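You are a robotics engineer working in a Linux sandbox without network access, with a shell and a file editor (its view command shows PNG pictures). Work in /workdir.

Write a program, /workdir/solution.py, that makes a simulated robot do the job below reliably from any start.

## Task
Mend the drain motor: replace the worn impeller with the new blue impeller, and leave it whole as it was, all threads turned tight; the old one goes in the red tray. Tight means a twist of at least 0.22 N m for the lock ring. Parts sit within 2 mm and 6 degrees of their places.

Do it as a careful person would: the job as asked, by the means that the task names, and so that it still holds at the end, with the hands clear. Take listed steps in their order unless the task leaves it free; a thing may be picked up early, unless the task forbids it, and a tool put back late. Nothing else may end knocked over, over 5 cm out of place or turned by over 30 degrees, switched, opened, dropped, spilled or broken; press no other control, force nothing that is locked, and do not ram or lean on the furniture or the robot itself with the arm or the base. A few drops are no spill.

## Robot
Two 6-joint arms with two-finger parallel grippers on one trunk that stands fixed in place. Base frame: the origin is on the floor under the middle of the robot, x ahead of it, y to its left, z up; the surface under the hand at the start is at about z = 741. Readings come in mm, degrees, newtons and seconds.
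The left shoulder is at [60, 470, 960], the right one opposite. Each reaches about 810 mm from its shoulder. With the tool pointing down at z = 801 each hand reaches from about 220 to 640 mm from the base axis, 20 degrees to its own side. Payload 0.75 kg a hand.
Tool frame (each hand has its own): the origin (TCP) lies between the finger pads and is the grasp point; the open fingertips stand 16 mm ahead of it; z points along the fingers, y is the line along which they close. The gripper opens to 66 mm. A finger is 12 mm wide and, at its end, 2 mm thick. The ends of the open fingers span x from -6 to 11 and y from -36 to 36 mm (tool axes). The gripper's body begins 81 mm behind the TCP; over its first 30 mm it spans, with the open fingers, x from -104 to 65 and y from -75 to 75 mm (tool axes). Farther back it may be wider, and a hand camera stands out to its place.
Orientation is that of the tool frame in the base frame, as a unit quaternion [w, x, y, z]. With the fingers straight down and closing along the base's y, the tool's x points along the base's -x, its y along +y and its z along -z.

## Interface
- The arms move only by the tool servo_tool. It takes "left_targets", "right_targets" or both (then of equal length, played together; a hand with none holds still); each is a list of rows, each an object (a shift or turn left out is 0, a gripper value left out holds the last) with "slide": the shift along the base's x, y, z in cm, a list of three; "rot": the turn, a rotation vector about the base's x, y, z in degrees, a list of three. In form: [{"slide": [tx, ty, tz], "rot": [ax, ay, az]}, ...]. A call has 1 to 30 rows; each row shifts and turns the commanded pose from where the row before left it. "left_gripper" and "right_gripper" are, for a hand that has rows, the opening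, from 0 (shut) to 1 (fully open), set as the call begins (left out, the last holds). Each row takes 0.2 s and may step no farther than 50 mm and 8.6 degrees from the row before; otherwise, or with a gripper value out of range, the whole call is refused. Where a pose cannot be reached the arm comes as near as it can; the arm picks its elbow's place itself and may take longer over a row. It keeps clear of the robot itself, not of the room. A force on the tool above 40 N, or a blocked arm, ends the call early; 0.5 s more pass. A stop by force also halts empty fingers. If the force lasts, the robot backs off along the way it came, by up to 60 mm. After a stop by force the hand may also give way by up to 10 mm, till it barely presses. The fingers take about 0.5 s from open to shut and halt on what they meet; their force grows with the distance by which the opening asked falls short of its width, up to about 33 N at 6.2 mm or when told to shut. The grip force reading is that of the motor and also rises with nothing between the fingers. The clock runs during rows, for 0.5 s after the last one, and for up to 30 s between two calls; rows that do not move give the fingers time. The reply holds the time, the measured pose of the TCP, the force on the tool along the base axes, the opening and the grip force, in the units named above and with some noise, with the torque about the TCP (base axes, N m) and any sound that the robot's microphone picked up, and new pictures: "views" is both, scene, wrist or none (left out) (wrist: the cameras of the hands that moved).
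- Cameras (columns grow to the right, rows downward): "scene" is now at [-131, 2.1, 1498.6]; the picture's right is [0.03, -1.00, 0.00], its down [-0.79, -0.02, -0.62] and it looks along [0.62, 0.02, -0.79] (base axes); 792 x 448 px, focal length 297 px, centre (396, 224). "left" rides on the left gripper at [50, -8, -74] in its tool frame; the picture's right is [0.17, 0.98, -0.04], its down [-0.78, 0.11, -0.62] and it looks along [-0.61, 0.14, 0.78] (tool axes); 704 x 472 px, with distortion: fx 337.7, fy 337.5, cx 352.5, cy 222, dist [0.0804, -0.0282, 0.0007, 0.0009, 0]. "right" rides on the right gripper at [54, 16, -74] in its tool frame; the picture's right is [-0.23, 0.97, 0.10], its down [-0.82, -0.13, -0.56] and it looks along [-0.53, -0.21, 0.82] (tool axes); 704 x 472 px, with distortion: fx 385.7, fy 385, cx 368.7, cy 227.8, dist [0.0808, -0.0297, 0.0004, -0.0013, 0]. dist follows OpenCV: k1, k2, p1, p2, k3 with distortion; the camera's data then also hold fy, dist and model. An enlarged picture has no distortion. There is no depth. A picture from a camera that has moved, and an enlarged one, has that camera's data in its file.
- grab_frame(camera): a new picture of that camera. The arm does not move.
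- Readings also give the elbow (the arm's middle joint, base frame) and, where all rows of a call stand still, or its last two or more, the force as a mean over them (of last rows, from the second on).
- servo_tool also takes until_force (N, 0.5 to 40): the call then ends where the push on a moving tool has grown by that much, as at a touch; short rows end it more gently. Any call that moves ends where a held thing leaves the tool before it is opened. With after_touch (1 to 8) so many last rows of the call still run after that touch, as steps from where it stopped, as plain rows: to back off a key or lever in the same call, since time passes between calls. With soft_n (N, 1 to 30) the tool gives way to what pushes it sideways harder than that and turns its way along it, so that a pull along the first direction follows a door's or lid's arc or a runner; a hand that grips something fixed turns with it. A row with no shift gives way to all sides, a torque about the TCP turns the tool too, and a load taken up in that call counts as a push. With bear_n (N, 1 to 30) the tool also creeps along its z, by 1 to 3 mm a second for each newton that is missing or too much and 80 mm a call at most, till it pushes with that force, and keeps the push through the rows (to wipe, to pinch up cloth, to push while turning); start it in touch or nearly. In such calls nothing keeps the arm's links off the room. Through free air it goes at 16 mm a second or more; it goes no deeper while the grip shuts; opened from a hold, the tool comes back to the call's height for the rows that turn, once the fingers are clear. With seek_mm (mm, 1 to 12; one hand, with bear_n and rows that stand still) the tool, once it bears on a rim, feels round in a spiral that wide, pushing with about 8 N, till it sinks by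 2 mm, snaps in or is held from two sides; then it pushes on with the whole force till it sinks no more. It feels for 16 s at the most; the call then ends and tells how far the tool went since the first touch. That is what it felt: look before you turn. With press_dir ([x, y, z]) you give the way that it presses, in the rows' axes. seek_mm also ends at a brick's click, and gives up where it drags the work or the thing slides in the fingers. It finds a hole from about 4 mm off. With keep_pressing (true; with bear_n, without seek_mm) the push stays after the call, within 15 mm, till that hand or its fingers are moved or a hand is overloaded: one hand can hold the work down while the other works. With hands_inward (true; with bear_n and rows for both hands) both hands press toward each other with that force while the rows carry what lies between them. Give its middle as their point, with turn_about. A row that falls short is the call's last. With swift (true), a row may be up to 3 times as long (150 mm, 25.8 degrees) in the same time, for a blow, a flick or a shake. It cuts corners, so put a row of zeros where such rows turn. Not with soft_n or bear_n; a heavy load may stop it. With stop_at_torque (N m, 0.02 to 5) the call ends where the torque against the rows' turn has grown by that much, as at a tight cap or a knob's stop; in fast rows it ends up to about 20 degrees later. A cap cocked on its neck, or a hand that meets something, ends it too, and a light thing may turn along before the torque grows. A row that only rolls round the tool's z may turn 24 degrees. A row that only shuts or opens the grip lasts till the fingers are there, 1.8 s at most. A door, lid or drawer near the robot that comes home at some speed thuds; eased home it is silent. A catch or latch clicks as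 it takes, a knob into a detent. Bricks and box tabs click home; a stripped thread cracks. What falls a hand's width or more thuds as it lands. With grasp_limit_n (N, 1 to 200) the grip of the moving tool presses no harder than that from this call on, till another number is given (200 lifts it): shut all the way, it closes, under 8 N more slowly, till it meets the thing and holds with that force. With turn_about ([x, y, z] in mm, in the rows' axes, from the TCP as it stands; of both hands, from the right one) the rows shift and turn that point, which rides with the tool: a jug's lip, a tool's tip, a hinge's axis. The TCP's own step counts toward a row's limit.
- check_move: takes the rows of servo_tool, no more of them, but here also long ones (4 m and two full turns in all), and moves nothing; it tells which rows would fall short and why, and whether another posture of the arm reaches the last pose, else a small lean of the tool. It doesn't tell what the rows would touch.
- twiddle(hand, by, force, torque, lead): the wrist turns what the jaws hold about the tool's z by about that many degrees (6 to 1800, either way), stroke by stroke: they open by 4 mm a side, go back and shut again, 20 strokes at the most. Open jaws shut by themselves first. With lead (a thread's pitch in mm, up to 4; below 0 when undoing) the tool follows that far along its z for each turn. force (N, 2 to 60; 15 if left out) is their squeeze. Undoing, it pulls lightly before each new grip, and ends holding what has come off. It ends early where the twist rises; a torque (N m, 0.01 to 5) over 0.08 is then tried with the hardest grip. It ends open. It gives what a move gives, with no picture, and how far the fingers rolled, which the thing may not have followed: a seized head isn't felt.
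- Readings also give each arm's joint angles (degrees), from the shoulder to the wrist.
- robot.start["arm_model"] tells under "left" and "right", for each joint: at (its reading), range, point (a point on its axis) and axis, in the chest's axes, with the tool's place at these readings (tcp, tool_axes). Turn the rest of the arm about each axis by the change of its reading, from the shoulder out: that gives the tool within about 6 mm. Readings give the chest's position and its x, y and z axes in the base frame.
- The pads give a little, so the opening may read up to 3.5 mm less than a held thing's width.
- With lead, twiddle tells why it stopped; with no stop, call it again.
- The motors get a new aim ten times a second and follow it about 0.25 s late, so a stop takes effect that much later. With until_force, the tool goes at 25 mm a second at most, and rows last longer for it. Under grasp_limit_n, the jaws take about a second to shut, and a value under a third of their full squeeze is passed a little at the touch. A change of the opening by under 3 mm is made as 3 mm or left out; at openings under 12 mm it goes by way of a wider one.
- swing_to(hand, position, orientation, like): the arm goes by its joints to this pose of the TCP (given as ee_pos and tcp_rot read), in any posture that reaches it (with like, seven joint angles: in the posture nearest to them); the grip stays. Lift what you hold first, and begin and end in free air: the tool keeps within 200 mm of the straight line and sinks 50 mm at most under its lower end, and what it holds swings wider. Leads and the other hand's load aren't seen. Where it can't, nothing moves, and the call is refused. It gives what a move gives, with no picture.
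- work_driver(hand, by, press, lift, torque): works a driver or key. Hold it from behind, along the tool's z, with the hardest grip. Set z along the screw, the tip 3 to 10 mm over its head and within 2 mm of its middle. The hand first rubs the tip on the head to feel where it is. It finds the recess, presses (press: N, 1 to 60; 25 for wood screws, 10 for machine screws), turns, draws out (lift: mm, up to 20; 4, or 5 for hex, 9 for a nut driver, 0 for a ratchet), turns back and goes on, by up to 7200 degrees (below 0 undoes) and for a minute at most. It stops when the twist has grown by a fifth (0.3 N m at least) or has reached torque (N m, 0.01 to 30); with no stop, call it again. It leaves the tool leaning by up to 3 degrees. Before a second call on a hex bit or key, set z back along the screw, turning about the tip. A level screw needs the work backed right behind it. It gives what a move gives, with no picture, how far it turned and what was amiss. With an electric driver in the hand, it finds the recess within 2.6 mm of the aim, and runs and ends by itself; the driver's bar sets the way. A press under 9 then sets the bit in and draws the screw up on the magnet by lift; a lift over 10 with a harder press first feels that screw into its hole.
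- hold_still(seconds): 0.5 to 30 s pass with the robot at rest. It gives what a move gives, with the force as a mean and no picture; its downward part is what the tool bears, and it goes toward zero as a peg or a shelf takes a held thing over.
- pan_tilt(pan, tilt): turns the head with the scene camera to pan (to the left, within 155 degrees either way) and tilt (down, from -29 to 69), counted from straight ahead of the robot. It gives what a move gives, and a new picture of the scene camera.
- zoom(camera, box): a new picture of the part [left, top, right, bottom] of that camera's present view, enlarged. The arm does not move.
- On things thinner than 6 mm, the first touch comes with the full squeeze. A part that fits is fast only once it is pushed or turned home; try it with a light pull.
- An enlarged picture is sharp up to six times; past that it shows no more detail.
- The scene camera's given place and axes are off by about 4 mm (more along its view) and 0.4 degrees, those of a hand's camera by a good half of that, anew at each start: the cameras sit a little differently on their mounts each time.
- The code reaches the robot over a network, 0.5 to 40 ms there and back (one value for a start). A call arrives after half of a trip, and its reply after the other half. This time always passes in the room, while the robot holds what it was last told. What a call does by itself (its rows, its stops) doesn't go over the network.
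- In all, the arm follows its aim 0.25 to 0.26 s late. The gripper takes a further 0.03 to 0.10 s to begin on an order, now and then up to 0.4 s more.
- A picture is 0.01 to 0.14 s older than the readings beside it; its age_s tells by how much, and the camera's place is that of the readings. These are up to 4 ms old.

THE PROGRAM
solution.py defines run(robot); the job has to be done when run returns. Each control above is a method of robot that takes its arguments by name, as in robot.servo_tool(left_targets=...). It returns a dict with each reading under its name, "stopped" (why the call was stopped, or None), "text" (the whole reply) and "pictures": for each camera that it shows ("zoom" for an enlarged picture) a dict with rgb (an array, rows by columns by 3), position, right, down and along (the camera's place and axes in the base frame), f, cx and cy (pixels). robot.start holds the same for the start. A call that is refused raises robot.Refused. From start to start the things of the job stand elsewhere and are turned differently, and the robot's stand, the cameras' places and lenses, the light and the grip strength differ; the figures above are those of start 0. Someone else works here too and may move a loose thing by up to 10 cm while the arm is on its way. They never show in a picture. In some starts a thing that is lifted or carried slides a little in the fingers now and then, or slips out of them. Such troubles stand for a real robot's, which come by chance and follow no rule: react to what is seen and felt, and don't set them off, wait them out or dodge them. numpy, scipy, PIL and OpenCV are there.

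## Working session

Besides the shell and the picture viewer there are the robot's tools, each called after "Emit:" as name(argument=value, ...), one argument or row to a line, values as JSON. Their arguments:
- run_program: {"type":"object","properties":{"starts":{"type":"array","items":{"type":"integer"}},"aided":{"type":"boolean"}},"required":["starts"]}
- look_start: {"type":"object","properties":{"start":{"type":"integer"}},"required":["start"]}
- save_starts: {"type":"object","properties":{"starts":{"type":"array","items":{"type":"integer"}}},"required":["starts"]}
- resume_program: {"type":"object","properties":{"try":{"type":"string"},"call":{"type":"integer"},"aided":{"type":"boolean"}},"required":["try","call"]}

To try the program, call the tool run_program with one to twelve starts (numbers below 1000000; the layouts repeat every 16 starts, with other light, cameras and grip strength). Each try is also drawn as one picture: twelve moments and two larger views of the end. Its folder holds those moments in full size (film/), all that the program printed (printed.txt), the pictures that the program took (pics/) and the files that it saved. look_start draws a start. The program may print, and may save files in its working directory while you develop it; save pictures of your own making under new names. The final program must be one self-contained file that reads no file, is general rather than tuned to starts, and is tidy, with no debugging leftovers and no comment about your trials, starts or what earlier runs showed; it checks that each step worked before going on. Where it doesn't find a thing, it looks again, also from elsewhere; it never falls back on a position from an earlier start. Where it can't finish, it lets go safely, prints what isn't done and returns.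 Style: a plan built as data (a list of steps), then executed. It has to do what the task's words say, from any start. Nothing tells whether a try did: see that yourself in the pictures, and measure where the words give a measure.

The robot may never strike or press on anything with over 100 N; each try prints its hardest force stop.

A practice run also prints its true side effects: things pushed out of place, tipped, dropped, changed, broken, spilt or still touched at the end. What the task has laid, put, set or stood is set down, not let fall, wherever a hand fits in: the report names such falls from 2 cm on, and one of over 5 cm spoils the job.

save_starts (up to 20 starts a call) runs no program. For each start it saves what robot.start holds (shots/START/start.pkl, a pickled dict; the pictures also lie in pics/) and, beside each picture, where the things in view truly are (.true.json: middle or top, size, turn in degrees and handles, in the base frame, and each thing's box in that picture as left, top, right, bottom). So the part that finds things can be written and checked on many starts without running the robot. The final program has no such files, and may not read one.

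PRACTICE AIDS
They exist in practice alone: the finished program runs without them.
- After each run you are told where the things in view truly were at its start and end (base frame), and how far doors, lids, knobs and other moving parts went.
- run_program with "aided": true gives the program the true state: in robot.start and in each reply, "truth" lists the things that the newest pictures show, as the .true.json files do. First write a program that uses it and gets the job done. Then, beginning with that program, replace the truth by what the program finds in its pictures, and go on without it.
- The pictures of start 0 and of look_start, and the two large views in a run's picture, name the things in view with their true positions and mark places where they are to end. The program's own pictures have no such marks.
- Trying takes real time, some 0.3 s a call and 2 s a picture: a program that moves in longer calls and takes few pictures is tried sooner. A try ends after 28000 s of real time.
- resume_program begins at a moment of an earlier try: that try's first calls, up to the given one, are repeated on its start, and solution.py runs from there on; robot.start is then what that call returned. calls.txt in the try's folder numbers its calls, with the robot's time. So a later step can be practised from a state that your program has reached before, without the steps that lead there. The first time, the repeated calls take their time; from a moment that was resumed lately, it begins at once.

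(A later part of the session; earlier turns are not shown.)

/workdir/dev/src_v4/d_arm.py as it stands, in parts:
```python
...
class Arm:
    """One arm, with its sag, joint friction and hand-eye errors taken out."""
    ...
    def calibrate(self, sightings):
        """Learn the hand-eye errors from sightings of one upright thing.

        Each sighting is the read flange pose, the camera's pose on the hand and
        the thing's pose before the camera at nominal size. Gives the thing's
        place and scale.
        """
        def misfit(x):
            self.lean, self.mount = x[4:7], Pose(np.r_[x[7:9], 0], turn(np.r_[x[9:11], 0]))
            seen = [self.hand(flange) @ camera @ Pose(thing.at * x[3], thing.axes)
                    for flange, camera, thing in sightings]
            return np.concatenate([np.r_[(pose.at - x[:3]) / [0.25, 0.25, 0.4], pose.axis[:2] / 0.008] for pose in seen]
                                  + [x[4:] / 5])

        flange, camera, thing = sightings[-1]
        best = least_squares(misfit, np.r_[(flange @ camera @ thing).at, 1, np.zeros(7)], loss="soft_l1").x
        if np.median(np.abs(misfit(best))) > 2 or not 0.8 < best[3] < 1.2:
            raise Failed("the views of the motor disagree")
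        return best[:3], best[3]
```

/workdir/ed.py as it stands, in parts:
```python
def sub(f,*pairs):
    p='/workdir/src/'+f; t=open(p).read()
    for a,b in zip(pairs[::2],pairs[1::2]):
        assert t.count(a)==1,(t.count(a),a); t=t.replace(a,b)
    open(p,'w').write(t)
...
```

Emit:
run_program(
  starts=[1015,1016,1017,1018,50023,50024,50025,50026,333340,333341,777775,777782],
)

```text
start 1015: the program ran to its end; ended at 1046 s after 645 calls; force stops 0; side effects: none; picture: runs/073_start1015/film.png
truly, at the start (base frame, mm): drain motor middle [408.0, 80.0, 788.0], turned -73.0 degrees; blue impeller middle [558.0, 50.0, 766.0], turned -22.0 degrees; pump cover middle [408.0, 80.0, 835.0], turned -73.0 degrees; lock ring middle [408.0, 80.0, 821.0], turned -73.0 degrees; worn impeller middle [408.0, 80.0, 820.0], turned -73.0 degrees; scrap top [366.0, -63.0, 758.0], turned -10.0 degrees; red tray middle [366.0, -63.0, 765.0], turned -10.0 degrees; drain motor parts board middle [412.0, 116.0, 753.0], turned -99.0 degrees
truly, at the end (base frame, mm): drain motor middle [407.0, 82.0, 788.0], turned -75.0 degrees; blue impeller middle [407.0, 82.0, 820.0], turned -35.0 degrees; pump cover middle [407.0, 82.0, 835.0], turned -65.0 degrees; lock ring middle [407.0, 82.0, 821.0], turned 117.0 degrees; worn impeller middle [365.0, -67.0, 774.0], turned -85.0 degrees; scrap top [365.0, -63.0, 758.0], turned -10.0 degrees; drain motor parts board middle [412.0, 116.0, 753.0], turned -99.0 degrees
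The drain motor is mended.

start 1016: the program ran to its end; ended at 1079 s after 658 calls; force stops 0; side effects: none; picture: runs/073_start1016/film.png
truly, at the start (base frame, mm): drain motor middle [398.0, 170.0, 787.0], turned -47.0 degrees; blue impeller middle [538.0, -63.0, 765.0], turned -11.0 degrees; pump cover middle [398.0, 170.0, 832.0], turned -47.0 degrees; lock ring middle [398.0, 170.0, 819.0], turned -47.0 degrees; worn impeller middle [398.0, 170.0, 817.0], turned -47.0 degrees; scrap top [362.0, -70.0, 757.0], turned -178.0 degrees; red tray middle [362.0, -70.0, 764.0], turned -178.0 degrees; drain motor parts board middle [400.0, 90.0, 753.0], turned -96.0 degrees
truly, at the end (base frame, mm): drain motor middle [394.0, 169.0, 787.0], turned -48.0 degrees; blue impeller middle [394.0, 169.0, 817.0], turned 10.0 degrees; pump cover middle [394.0, 169.0, 832.0], turned -50.0 degrees; lock ring middle [394.0, 169.0, 819.0], turned 98.0 degrees; worn impeller middle [360.0, -65.0, 773.0], turned -68.0 degrees; scrap top [362.0, -70.0, 757.0], turned -178.0 degrees; drain motor parts board middle [400.0, 90.0, 753.0], turned -96.0 degrees; red tray middle [362.0, -70.0, 764.0], turned -178.0 degrees
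The drain motor is mended.

start 1017: the program ran to its end; ended at 978 s after 577 calls; force stops 0; side effects: none; picture: runs/073_start1017/film.png
truly, at the start (base frame, mm): drain motor middle [325.0, 179.0, 796.0], turned -81.0 degrees; blue impeller middle [562.0, -14.0, 773.0], turned 10.0 degrees; pump cover middle [325.0, 179.0, 843.0], turned -81.0 degrees; lock ring middle [325.0, 179.0, 829.0], turned -81.0 degrees; scrap top [447.0, -59.0, 765.0], turned -113.0 degrees; red tray middle [447.0, -59.0, 772.0], turned -113.0 degrees; drain motor parts board middle [358.0, 153.0, 761.0], turned -76.0 degrees; drain motor leaflet middle [669.0, 161.0, 883.0], turned -73.0 degrees
truly, at the end (base frame, mm): drain motor middle [322.0, 182.0, 796.0], turned -85.0 degrees; blue impeller middle [322.0, 182.0, 827.0], turned 15.0 degrees; pump cover middle [321.0, 183.0, 843.0], turned -83.0 degrees; lock ring middle [322.0, 182.0, 829.0], turned -113.0 degrees; worn impeller middle [452.0, -63.0, 781.0], turned -78.0 degrees; scrap top [447.0, -59.0, 765.0], turned -113.0 degrees; drain motor parts board middle [358.0, 153.0, 761.0], turned -76.0 degrees
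The drain motor is mended.

start 1018: the program ran to its end; ended at 1148 s after 675 calls; force stops 0; side effects: none; picture: runs/073_start1018/film.png
truly, at the start (base frame, mm): drain motor middle [446.0, 67.0, 785.0], turned -96.0 degrees; blue impeller middle [554.0, -214.0, 766.0], turned 103.0 degrees; pump cover middle [446.0, 67.0, 832.0], turned -96.0 degrees; lock ring middle [446.0, 67.0, 818.0], turned -96.0 degrees; scrap top [385.0, -178.0, 753.0], turned 63.0 degrees; red tray middle [385.0, -178.0, 760.0], turned 63.0 degrees; drain motor parts board middle [485.0, -6.0, 749.0], turned -103.0 degrees
truly, at the end (base frame, mm): drain motor middle [442.0, 66.0, 785.0], turned -93.0 degrees; blue impeller middle [442.0, 65.0, 817.0], turned 134.0 degrees; pump cover middle [442.0, 65.0, 832.0], turned -93.0 degrees; lock ring middle [442.0, 66.0, 818.0], turned -1.0 degrees; worn impeller middle [386.0, -184.0, 770.0], turned -113.0 degrees; scrap top [385.0, -177.0, 753.0], turned 63.0 degrees; red tray middle [385.0, -177.0, 760.0], turned 63.0 degrees
The drain motor is mended.

start 50023: the program ran to its end; ended at 1041 s after 624 calls; force stops 0; side effects: none; picture: runs/073_start50023/film.png
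truly, at the start (base frame, mm): drain motor middle [408.0, 80.0, 788.0], turned -73.0 degrees; blue impeller middle [558.0, 50.0, 766.0], turned -22.0 degrees; pump cover middle [408.0, 80.0, 835.0], turned -73.0 degrees; lock ring middle [408.0, 80.0, 821.0], turned -73.0 degrees; scrap top [366.0, -63.0, 758.0], turned -10.0 degrees; red tray middle [366.0, -63.0, 765.0], turned -10.0 degrees; drain motor parts board middle [412.0, 116.0, 753.0], turned -99.0 degrees
truly, at the end (base frame, mm): drain motor middle [405.0, 81.0, 788.0], turned -76.0 degrees; blue impeller middle [405.0, 81.0, 820.0], turned -25.0 degrees; pump cover middle [406.0, 82.0, 835.0], turned -64.0 degrees; lock ring middle [405.0, 81.0, 821.0], turned 116.0 degrees; worn impeller middle [364.0, -68.0, 774.0], turned -89.0 degrees; scrap top [365.0, -63.0, 758.0], turned -10.0 degrees; drain motor parts board middle [412.0, 116.0, 753.0], turned -99.0 degrees
The drain motor is mended.

start 50024: the program ran to its end; ended at 292 s after 194 calls; force stops 0; side effects: none; picture: runs/073_start50024/film.png
truly, at the start (base frame, mm): drain motor middle [398.0, 170.0, 787.0], turned -47.0 degrees; blue impeller middle [538.0, -63.0, 765.0], turned -11.0 degrees; pump cover middle [398.0, 170.0, 832.0], turned -47.0 degrees; lock ring middle [398.0, 170.0, 819.0], turned -47.0 degrees; worn impeller middle [398.0, 170.0, 817.0], turned -47.0 degrees; scrap top [362.0, -70.0, 757.0], turned -178.0 degrees; red tray middle [362.0, -70.0, 764.0], turned -178.0 degrees; drain motor parts board middle [400.0, 90.0, 753.0], turned -96.0 degrees
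truly, at the end (base frame, mm): drain motor middle [398.0, 170.0, 787.0], turned -47.0 degrees; blue impeller middle [538.0, -63.0, 765.0], turned -11.0 degrees; pump cover middle [398.0, 170.0, 832.0], turned -47.0 degrees; lock ring middle [398.0, 170.0, 819.0], turned -47.0 degrees; worn impeller middle [398.0, 170.0, 817.0], turned -47.0 degrees; scrap top [362.0, -70.0, 757.0], turned -178.0 degrees; drain motor parts board middle [400.0, 90.0, 753.0], turned -96.0 degrees; red tray middle [362.0, -70.0, 764.0], turned -178.0 degrees
Trouble in 'find the motor': the motor is nowhere to be seen
Trouble in 'find the motor': the motor is nowhere to be seen
Trouble in 'find the motor': the motor is nowhere to be seen
Trouble in 'find the motor': the motor is nowhere to be seen
Trouble in 'find the motor': the motor is nowhere to be seen
Not done: find the motor; have the motor within reach; map the bench; unscrew the lock ring and set it aside; lift off the pump cover and set it aside; lay the worn impeller in the red tray; push the blue impeller onto the shaft; put the pump cover back; put the lock ring back; turn the lock ring tight; leave the motor in its place, with the hands clear

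start 50025: the program ran to its end; ended at 1003 s after 585 calls; force stops 0; side effects: none; picture: runs/073_start50025/film.png
truly, at the start (base frame, mm): drain motor middle [325.0, 179.0, 796.0], turned -81.0 degrees; blue impeller middle [562.0, -14.0, 773.0], turned 10.0 degrees; pump cover middle [325.0, 179.0, 843.0], turned -81.0 degrees; lock ring middle [325.0, 179.0, 829.0], turned -81.0 degrees; scrap top [447.0, -59.0, 765.0], turned -113.0 degrees; red tray middle [447.0, -59.0, 772.0], turned -113.0 degrees; drain motor parts board middle [358.0, 152.0, 761.0], turned -76.0 degrees; drain motor leaflet middle [669.0, 161.0, 883.0], turned -73.0 degrees
truly, at the end (base frame, mm): drain motor middle [322.0, 180.0, 796.0], turned -85.0 degrees; blue impeller middle [322.0, 180.0, 827.0], turned 30.0 degrees; pump cover middle [322.0, 181.0, 843.0], turned -86.0 degrees; lock ring middle [322.0, 180.0, 829.0], turned -130.0 degrees; worn impeller middle [455.0, -64.0, 781.0], turned -81.0 degrees; scrap top [447.0, -59.0, 765.0], turned -113.0 degrees; drain motor parts board middle [358.0, 153.0, 761.0], turned -76.0 degrees
The drain motor is mended.

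start 50026: the program ran to its end; ended at 1166 s after 702 calls; force stops 0; side effects: none; picture: runs/073_start50026/film.png
truly, at the start (base frame, mm): drain motor middle [446.0, 67.0, 785.0], turned -96.0 degrees; blue impeller middle [554.0, -214.0, 766.0], turned 103.0 degrees; pump cover middle [446.0, 67.0, 832.0], turned -96.0 degrees; lock ring middle [446.0, 67.0, 818.0], turned -96.0 degrees; scrap top [385.0, -178.0, 753.0], turned 63.0 degrees; red tray middle [385.0, -178.0, 760.0], turned 63.0 degrees; drain motor parts board middle [485.0, -6.0, 749.0], turned -103.0 degrees; drain motor leaflet middle [752.0, -134.0, 871.0], turned -104.0 degrees
truly, at the end (base frame, mm): drain motor middle [438.0, 69.0, 785.0], turned -97.0 degrees; blue impeller middle [438.0, 69.0, 817.0], turned 137.0 degrees; pump cover middle [438.0, 69.0, 832.0], turned -97.0 degrees; lock ring middle [438.0, 69.0, 818.0], turned 15.0 degrees; worn impeller middle [387.0, -171.0, 770.0], turned -110.0 degrees; scrap top [385.0, -177.0, 753.0], turned 63.0 degrees; red tray middle [385.0, -177.0, 760.0], turned 63.0 degrees
The drain motor is mended.

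start 333340: the program ran to its end; ended at 1149 s after 681 calls; force stops 0; side effects: none; picture: runs/073_start333340/film.png
truly, at the start (base frame, mm): drain motor middle [425.0, 3.0, 783.0], turned -89.0 degrees; blue impeller middle [471.0, -171.0, 765.0], turned 171.0 degrees; pump cover middle [425.0, 3.0, 830.0], turned -89.0 degrees; lock ring middle [425.0, 3.0, 816.0], turned -89.0 degrees; scrap top [370.0, -128.0, 753.0], turned -32.0 degrees; drain motor parts board middle [384.0, 4.0, 748.0], turned -92.0 degrees; red tray middle [370.0, -128.0, 760.0], turned -32.0 degrees; drain motor leaflet middle [666.0, -31.0, 871.0], turned -95.0 degrees
truly, at the end (base frame, mm): drain motor middle [421.0, 10.0, 783.0], turned -93.0 degrees; blue impeller middle [421.0, 9.0, 815.0], turned -152.0 degrees; pump cover middle [420.0, 10.0, 830.0], turned -97.0 degrees; lock ring middle [421.0, 10.0, 816.0], turned 79.0 degrees; worn impeller middle [373.0, -139.0, 769.0], turned -66.0 degrees; scrap top [369.0, -128.0, 753.0], turned -32.0 degrees; red tray middle [369.0, -128.0, 760.0], turned -32.0 degrees
The drain motor is mended.

start 333341: the program ran to its end; ended at 1170 s after 717 calls; force stops 0; side effects: none; picture: runs/073_start333341/film.png
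truly, at the start (base frame, mm): drain motor middle [410.0, 37.0, 798.0], turned -118.0 degrees; blue impeller middle [474.0, -167.0, 779.0], turned 167.0 degrees; pump cover middle [410.0, 37.0, 846.0], turned -118.0 degrees; lock ring middle [410.0, 37.0, 832.0], turned -118.0 degrees; scrap top [323.0, -224.0, 766.0], turned 91.0 degrees; red tray middle [323.0, -224.0, 773.0], turned 91.0 degrees; drain motor parts board middle [400.0, -14.0, 762.0], turned -99.0 degrees; drain motor leaflet middle [675.0, -143.0, 884.0], turned -99.0 degrees
truly, at the end (base frame, mm): drain motor middle [405.0, 41.0, 798.0], turned -122.0 degrees; blue impeller middle [405.0, 41.0, 830.0], turned -164.0 degrees; pump cover middle [406.0, 41.0, 846.0], turned -128.0 degrees; lock ring middle [405.0, 41.0, 832.0], turned -57.0 degrees; worn impeller middle [323.0, -227.0, 783.0], turned -131.0 degrees; scrap top [323.0, -224.0, 766.0], turned 91.0 degrees; red tray middle [323.0, -224.0, 773.0], turned 91.0 degrees
The drain motor is mended.

start 777775: the program ran to its end; ended at 1132 s after 661 calls; force stops 0; side effects: none; picture: runs/073_start777775/film.png
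truly, at the start (base frame, mm): drain motor middle [453.0, 111.0, 785.0], turned -118.0 degrees; blue impeller middle [617.0, 104.0, 767.0], turned 61.0 degrees; pump cover middle [453.0, 111.0, 833.0], turned -118.0 degrees; lock ring middle [453.0, 111.0, 819.0], turned -118.0 degrees; scrap top [477.0, -61.0, 754.0], turned 8.0 degrees; red tray middle [477.0, -61.0, 761.0], turned 8.0 degrees; drain motor parts board middle [475.0, 135.0, 749.0], turned -81.0 degrees
truly, at the end (base frame, mm): drain motor middle [442.0, 115.0, 785.0], turned -122.0 degrees; blue impeller middle [442.0, 114.0, 818.0], turned 50.0 degrees; pump cover middle [442.0, 115.0, 833.0], turned -126.0 degrees; lock ring middle [442.0, 115.0, 819.0], turned -103.0 degrees; worn impeller middle [474.0, -56.0, 771.0], turned -128.0 degrees; scrap top [477.0, -60.0, 754.0], turned 8.0 degrees; drain motor parts board middle [475.0, 135.0, 749.0], turned -81.0 degrees
The drain motor is mended.

start 777782: the program ran to its end; ended at 1123 s after 676 calls; force stops 0; side effects: none; picture: runs/073_start777782/film.png
truly, at the start (base frame, mm): drain motor middle [419.0, 71.0, 788.0], turned -95.0 degrees; blue impeller middle [504.0, -54.0, 770.0], turned 156.0 degrees; pump cover middle [419.0, 71.0, 835.0], turned -95.0 degrees; lock ring middle [419.0, 71.0, 821.0], turned -95.0 degrees; worn impeller middle [419.0, 71.0, 820.0], turned -95.0 degrees; scrap top [411.0, -136.0, 757.0], turned 121.0 degrees; red tray middle [411.0, -136.0, 764.0], turned 121.0 degrees; drain motor parts board middle [359.0, 65.0, 753.0], turned -84.0 degrees; drain motor leaflet middle [685.0, -42.0, 875.0], turned -83.0 degrees
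truly, at the end (base frame, mm): drain motor middle [415.0, 70.0, 788.0], turned -96.0 degrees; blue impeller middle [415.0, 70.0, 820.0], turned -168.0 degrees; pump cover middle [415.0, 70.0, 835.0], turned -96.0 degrees; lock ring middle [415.0, 70.0, 821.0], turned 62.0 degrees; worn impeller middle [415.0, -132.0, 774.0], turned -110.0 degrees; scrap top [411.0, -136.0, 757.0], turned 121.0 degrees; red tray middle [411.0, -136.0, 764.0], turned 121.0 degrees
Trouble in 'put the lock ring back': the lock ring is not seen where it should be
The drain motor is mended.
```

```bash
cd /workdir; P=runs/073_start50024/pics; ls $P | grep png | sed 's/.png//' | tr '\n' ' '; python3 mont.py pics/m.png 3 0.7 $(ls $P/*.png | grep -v -e 000_ -e scene | head -9); sed -n '/^class Survey/,$p' src/c_vision.py
```

```text
000_left 000_right 000_scene 006_scene 007_zoom 011_left 014_left 016_left 020_left 023_left 027_left 036_right 042_right 050_scene 051_zoom 052_scene 053_zoom 059_left 061_left 063_left 067_left 070_left 074_left 083_right 087_right 096_scene 097_zoom 098_scene 099_zoom 103_left 106_left 108_left 111_left 114_left 118_left 126_right 132_right 140_scene 141_zoom 142_scene 143_zoom 147_left 149_left 151_left 155_left 157_left 161_left 169_right 174_right 182_scene 183_zoom 184_scene 185_zoom 189_left 191_left 193_left 197_left 199_left 203_left 211_right 216_right 223_scene 224_zoom class Survey:
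    """The bench as a map from above, made from one picture of the scene camera."""
    CELL = 2.0
    AREA = (200.0, 740.0), (-480.0, 520.0)

    def __init__(self, view, level):
        self.view, self.level = view, level
        self.grid = np.stack(np.meshgrid(*(np.arange(*span, self.CELL) for span in self.AREA), [level],
                                         indexing="ij"), -1)[:, :, 0]

    def colours(self, height):
        pixels = self.view.project(self.grid + UP * height)
        return np.array([sample(self.view.rgb[..., k], pixels) for k in range(3)]) + 8

    def blur(self, image, radius):
        return cv2.GaussianBlur(image.astype(np.float32), (0, 0), radius / self.CELL)

    def peaks(self, score, least):
        """The places of the highest peaks of a score, best first."""
        tops = (score == ndimage.maximum_filter(score, 25)) & (score > least)
        return list(self.grid[tops][np.argsort(-score[tops])][:6])

    def trays(self):
        """The middles of the red things that have the size of the tray."""
        red, green, blue = self.colours(14)
        redness = np.log(red / np.maximum(green, blue))
        found = []
        for place in self.peaks(self.blur(redness, 20) - self.blur(redness, 70), 0.15):
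            near = length(self.grid - place)
            cells = self.grid[hull_of(largest((redness > 0.65 * np.percentile(redness[near < 50], 70)) & (near < 120)))]
            if 7000 < len(cells) * self.CELL ** 2 < 16000 and length(cells - cells.mean(0)).max() < 88:
                found.append(cells.mean(0))
        return found

    def filled(self, tray):
        """Whether something lies in the tray."""
        red = is_red(*self.colours(14)) & (length(self.grid - tray) < 80)
        inside = ndimage.binary_erosion(hull_of(largest(red)), iterations=3)
        return largest(inside & ~red).sum() * self.CELL ** 2 > 350

    def board(self, tray):
        """Masks of the bare wood of the board that the tray stands on, and of the whole board."""
        colours = np.log(self.colours(0))
        around = colours[:, np.abs(length(self.grid - tray) - 88) < 10]
        wood = np.median(around[:, around[1] > np.median(around[1])], 1)
        smooth = ndimage.morphological_gradient(colours[1], 3) < 0.16
        for _ in range(2):
            off = colours - wood[:, None, None]
            alike = smooth & (np.abs(off[1]) < 0.32) & (np.abs(off - off[1]).max(0) < 0.13)
            bare = largest(alike)
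            wood = np.median(colours[:, bare], 1)
        return ndimage.binary_closing(bare, iterations=3), hull_of(bare)

    def blue_spots(self, region):
        return self.peaks(self.blur(is_blue(*self.colours(12)), 10) * region, 0.4)

    def spots(self, tone, height, radius, region, before=None):
        """Places in a region where a thing of that size and tone stands out, or has come since an earlier view."""
        colours = self.colours(height) - (Survey(before, self.level).colours(height) if before else 0)
        image = np.tensordot(tone, colours, 1) if tone else np.abs(colours).max(0)
        return self.peaks((self.blur(image, radius * 0.6) - self.blur(image, radius * 2)) * region, 6)
```

View /workdir/pics/m.png

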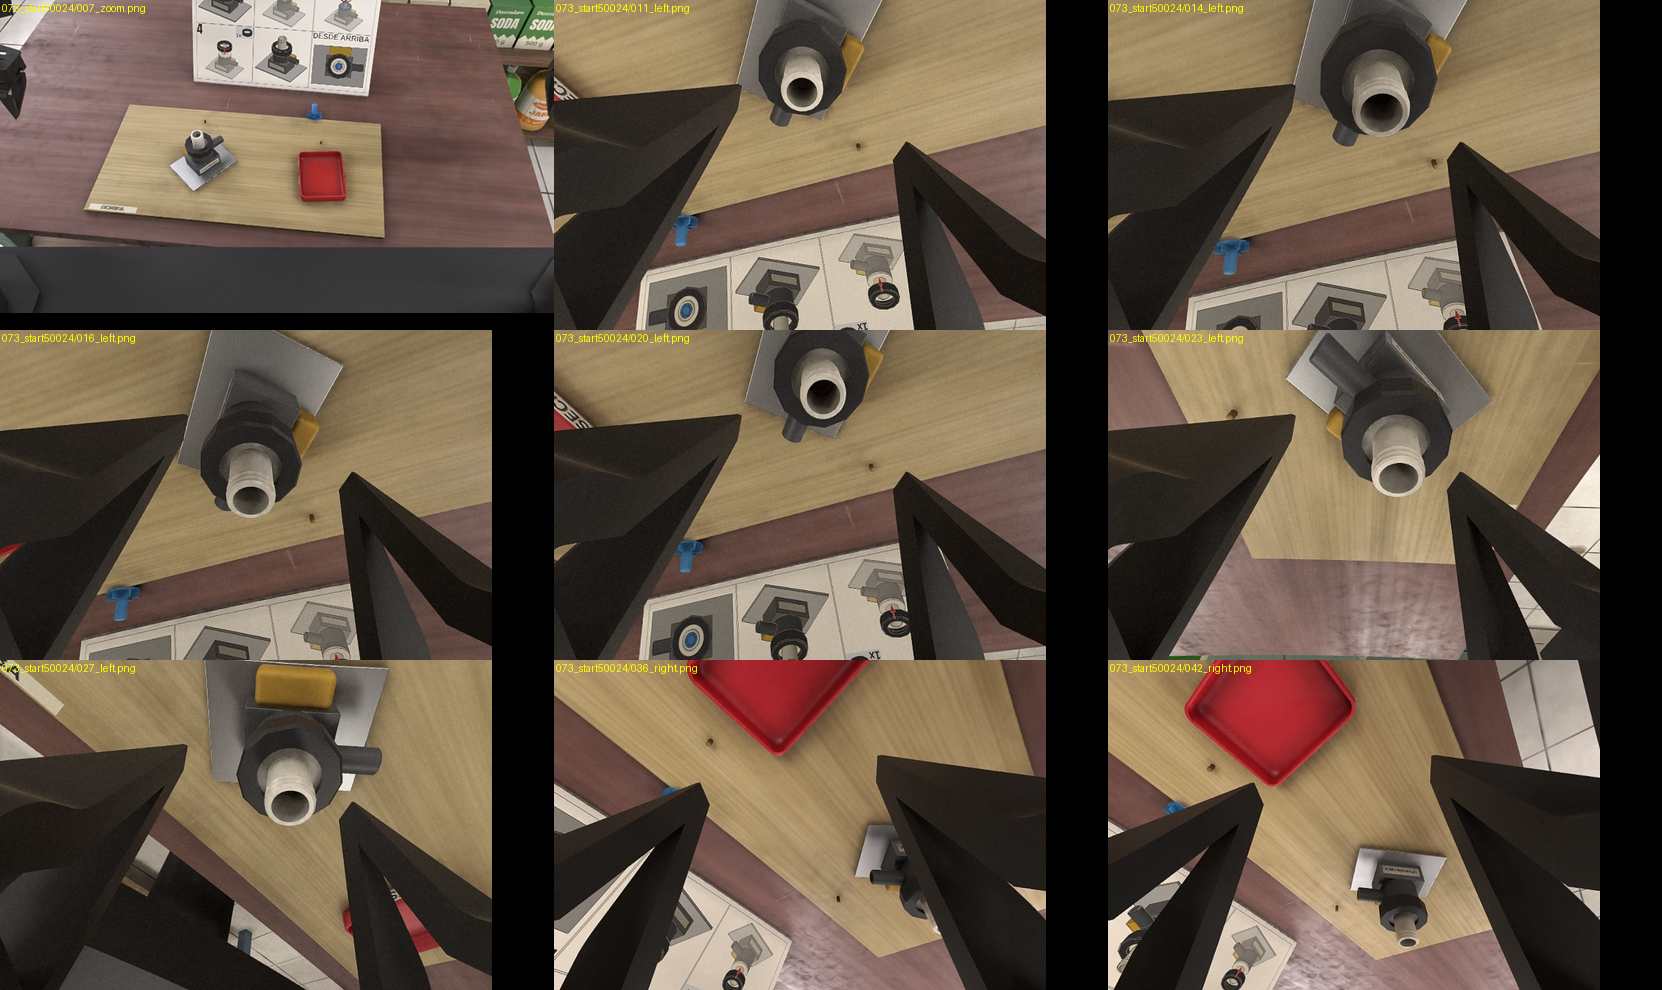

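```bash
cd /workdir && cat > /tmp/e7.py <<'EOF'
from ed import *
sub('d_arm.py',
'''        if np.median(np.abs(misfit(best))) > 2''',
'''        log('  MISFIT', round(np.median(np.abs(misfit(best))), 2), best, round(best[3], 3), misfit(best)[:30].reshape(6, 5))
        if np.median(np.abs(misfit(best))) > 2''')
EOF
PYTHONPATH=. python3 /tmp/e7.py; cat > dev/z_cal.py <<'EOF'
_plan = plan
ATTEMPTS = 1
def plan(job): return _plan(job)[:1]
_cal = Arm.calibrate
def _c(self, sightings):
    _pk.dump(([[tuple(p) for p in s] for s in sightings], self.shoulder), open('cal.pkl', 'wb')); return _cal(self, sightings)
Arm.calibrate = _c
EOF
./mk.sh && cat dev/z_cal.py >> solution.py
```

```text
(no output)
```

Emit:
run_program(
  starts=[50024],
  aided=true,
)

```text
start 50024: the program ran to its end; ended at 63 s after 42 calls; force stops 0; side effects: none; picture: runs/074_start50024/film.png
truly, at the start (base frame, mm): drain motor middle [398.0, 170.0, 787.0], turned -47.0 degrees; blue impeller middle [538.0, -63.0, 765.0], turned -11.0 degrees; pump cover middle [398.0, 170.0, 832.0], turned -47.0 degrees; lock ring middle [398.0, 170.0, 819.0], turned -47.0 degrees; worn impeller middle [398.0, 170.0, 817.0], turned -47.0 degrees; scrap top [362.0, -70.0, 757.0], turned -178.0 degrees; red tray middle [362.0, -70.0, 764.0], turned -178.0 degrees; drain motor parts board middle [400.0, 90.0, 753.0], turned -96.0 degrees
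truly, at the end (base frame, mm): drain motor middle [398.0, 170.0, 787.0], turned -47.0 degrees; blue impeller middle [538.0, -63.0, 765.0], turned -11.0 degrees; pump cover middle [398.0, 170.0, 832.0], turned -47.0 degrees; lock ring middle [398.0, 170.0, 819.0], turned -47.0 degrees; worn impeller middle [398.0, 170.0, 817.0], turned -47.0 degrees; scrap top [362.0, -70.0, 757.0], turned -178.0 degrees; drain motor parts board middle [400.0, 90.0, 753.0], turned -96.0 degrees; red tray middle [362.0, -70.0, 764.0], turned -178.0 degrees
Trouble in 'find the motor': the motor is nowhere to be seen
Not done: find the motor
```

```bash
cd /workdir && cp dev/final_v4.py solution.py; grep -vE " J | move |TRUE" runs/074_start50024/log.txt | head -40 | cut -c1-170; grep -h "CAL" runs/0[4-7]*/log.txt | sed 's/.*\] \([0-9.]*\) lean/\1/' | sort -u | awk 'NR%3==0' | head -24
```

```text
0 STEP find the motor
10   fit 1 Fingers 0.85 [402.1 172.9 910.2] d [ 6.  -0.1 -3.1] tilt [-123.1 -131.1]
10   fit 2 WHOLE_MOTOR 0.73 [404.8 154.8 733.2] d [  8.8 -19.2 -16.8] tilt [-3.4 -0.2]
12   fit 3 Fingers 0.88 [406.1 161.3 868.2] d [ 6.  -0.3 -3. ] tilt [ 142.6 -109.8]
12   fit 4 WHOLE_MOTOR 0.70 [404.3 158.3 735.4] d [-0.5  3.5  2.2] tilt [-3.3 -0.3]
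14   fit 5 Fingers 0.84 [385.3 179.9 868.1] d [ 6.2 -0.3 -2.9] tilt [-110.2 -141.8]
14   fit 6 WHOLE_MOTOR 0.82 [406.2 157.9 736.8] d [ 2.  -0.4  1.4] tilt [-3.3 -0.3]
17   fit 7 Fingers 0.90 [410.9 157.2 907.9] d [ 5.9 -0.4 -2.7] tilt [-145.7 -105.5]
17   fit 8 WHOLE_MOTOR 0.79 [403.4 155.5 732.5] d [-2.8 -2.4 -4.3] tilt [-3.4 -0.2]
19   fit 9 Fingers 0.90 [403.9 162.  865.4] d [-2.3  5.7 -2.9] tilt [ 85.8 157.9]
19   fit 10 WHOLE_MOTOR 0.77 [392.  168.6 735.3] d [-11.4  13.2   2.8] tilt [-3.  -0.1]
22   fit 11 Fingers 0.89 [392.9 172.6 872.3] d [-2.3 -5.4 -2.8] tilt [-179.9    5.5]
22   fit 12 WHOLE_MOTOR 0.12 [393.5 167.9 729.2] d [ 1.5 -0.8 -6.1] tilt [-2.7 -4.2]
29   fit 13 Fingers 0.68 [380.8 -47.8 907.5] d [-0.5 -1.5 -2. ] tilt [ 143.4 -107.3]
29   fit 14 WHOLE_MOTOR 0.13 [385.6 -60.  712.9] d [  5.6 -16.  -37.1] tilt [-1.4  3.5]
34   fit 15 Fingers 0.79 [317.3 -42.3 914.1] d [-0.1 -1.8 -1.7] tilt [ 22.3 178.5]
34   fit 16 WHOLE_MOTOR 0.12 [359.2 -68.5 745.7] d [ 41.2 -26.5  -4.3] tilt [-3.4 -0.3]
34 Trouble in 'find the motor': the motor is nowhere to be seen
34 STEP free the hands and look again
42 Not done: find the motor
0.9341 [ 2.4  2.2 -2.1] mount [-1.2 -0.1 -2. ]
0.9441 [ 4.  -0.7  2.5] mount [-1.7 -0.1  1.5]
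0.9577 [ 3.9 -0.7  2.3] mount [-1.1 -0.2 -5. ]
0.9622 [ 1.6 -1.3 -2.4] mount [-2.2  0.2 -2.2]
0.9674 [-1.6 -0.9  5.1] mount [-1.7 -0.2 -1.3] worst 2.0
0.9681 [ 2.5 -0.8 -1.1] mount [-1.2 -0.2  1.8]
0.9686 [0.6 1.4 0.2] mount [-1.3 -0.4 -1.5]
0.969 [-1.5 -0.9  5.1] mount [-1.4 -0.3  2.9]
0.9698 [-0.7 -1.7 -1. ] mount [-1.2 -0.4 -3.7] worst 0.9
0.9713 [-0.7 -1.7 -0.9] mount [-1.1 -0.3 -3.7]
0.9724 [-1.6 -0.9  4.8] mount [-1.3 -0.4 -1.5]
0.9737 [ 2.5 -0.9 -1.5] mount [-0.6 -0.3  1.6]
0.9751 [-0.5  0.7  1.1] mount [-2.1 -0.  -2.9] worst 1.0
0.9778 [1.5 0.5 1.6] mount [-0.7 -0.2  2.7]
0.9785 [-0.4  0.8  0.3] mount [-1.3 -0.1  0.3]
0.9806 [-0.4  0.7  0.9] mount [-1.7 -0.1  3.4] worst 0.8
0.9845 [-0.5  0.6  0.8] mount [-1.3 -0.1  0.4]
0.9963 [ 0.5 -0.9 -1.4] mount [-1.2 -0.1  1.2] worst 0.6
1.0004 [ 3.9  0.8 -2.3] mount [-1.4 -0.2 -1.7]
1.0036 [ 3.9  0.8 -2.7] mount [-1.4 -0.3 -1.7]
1.005 [ 4.   0.8 -2.2] mount [-1.5 -0.2 -4.8] worst 0.8
```

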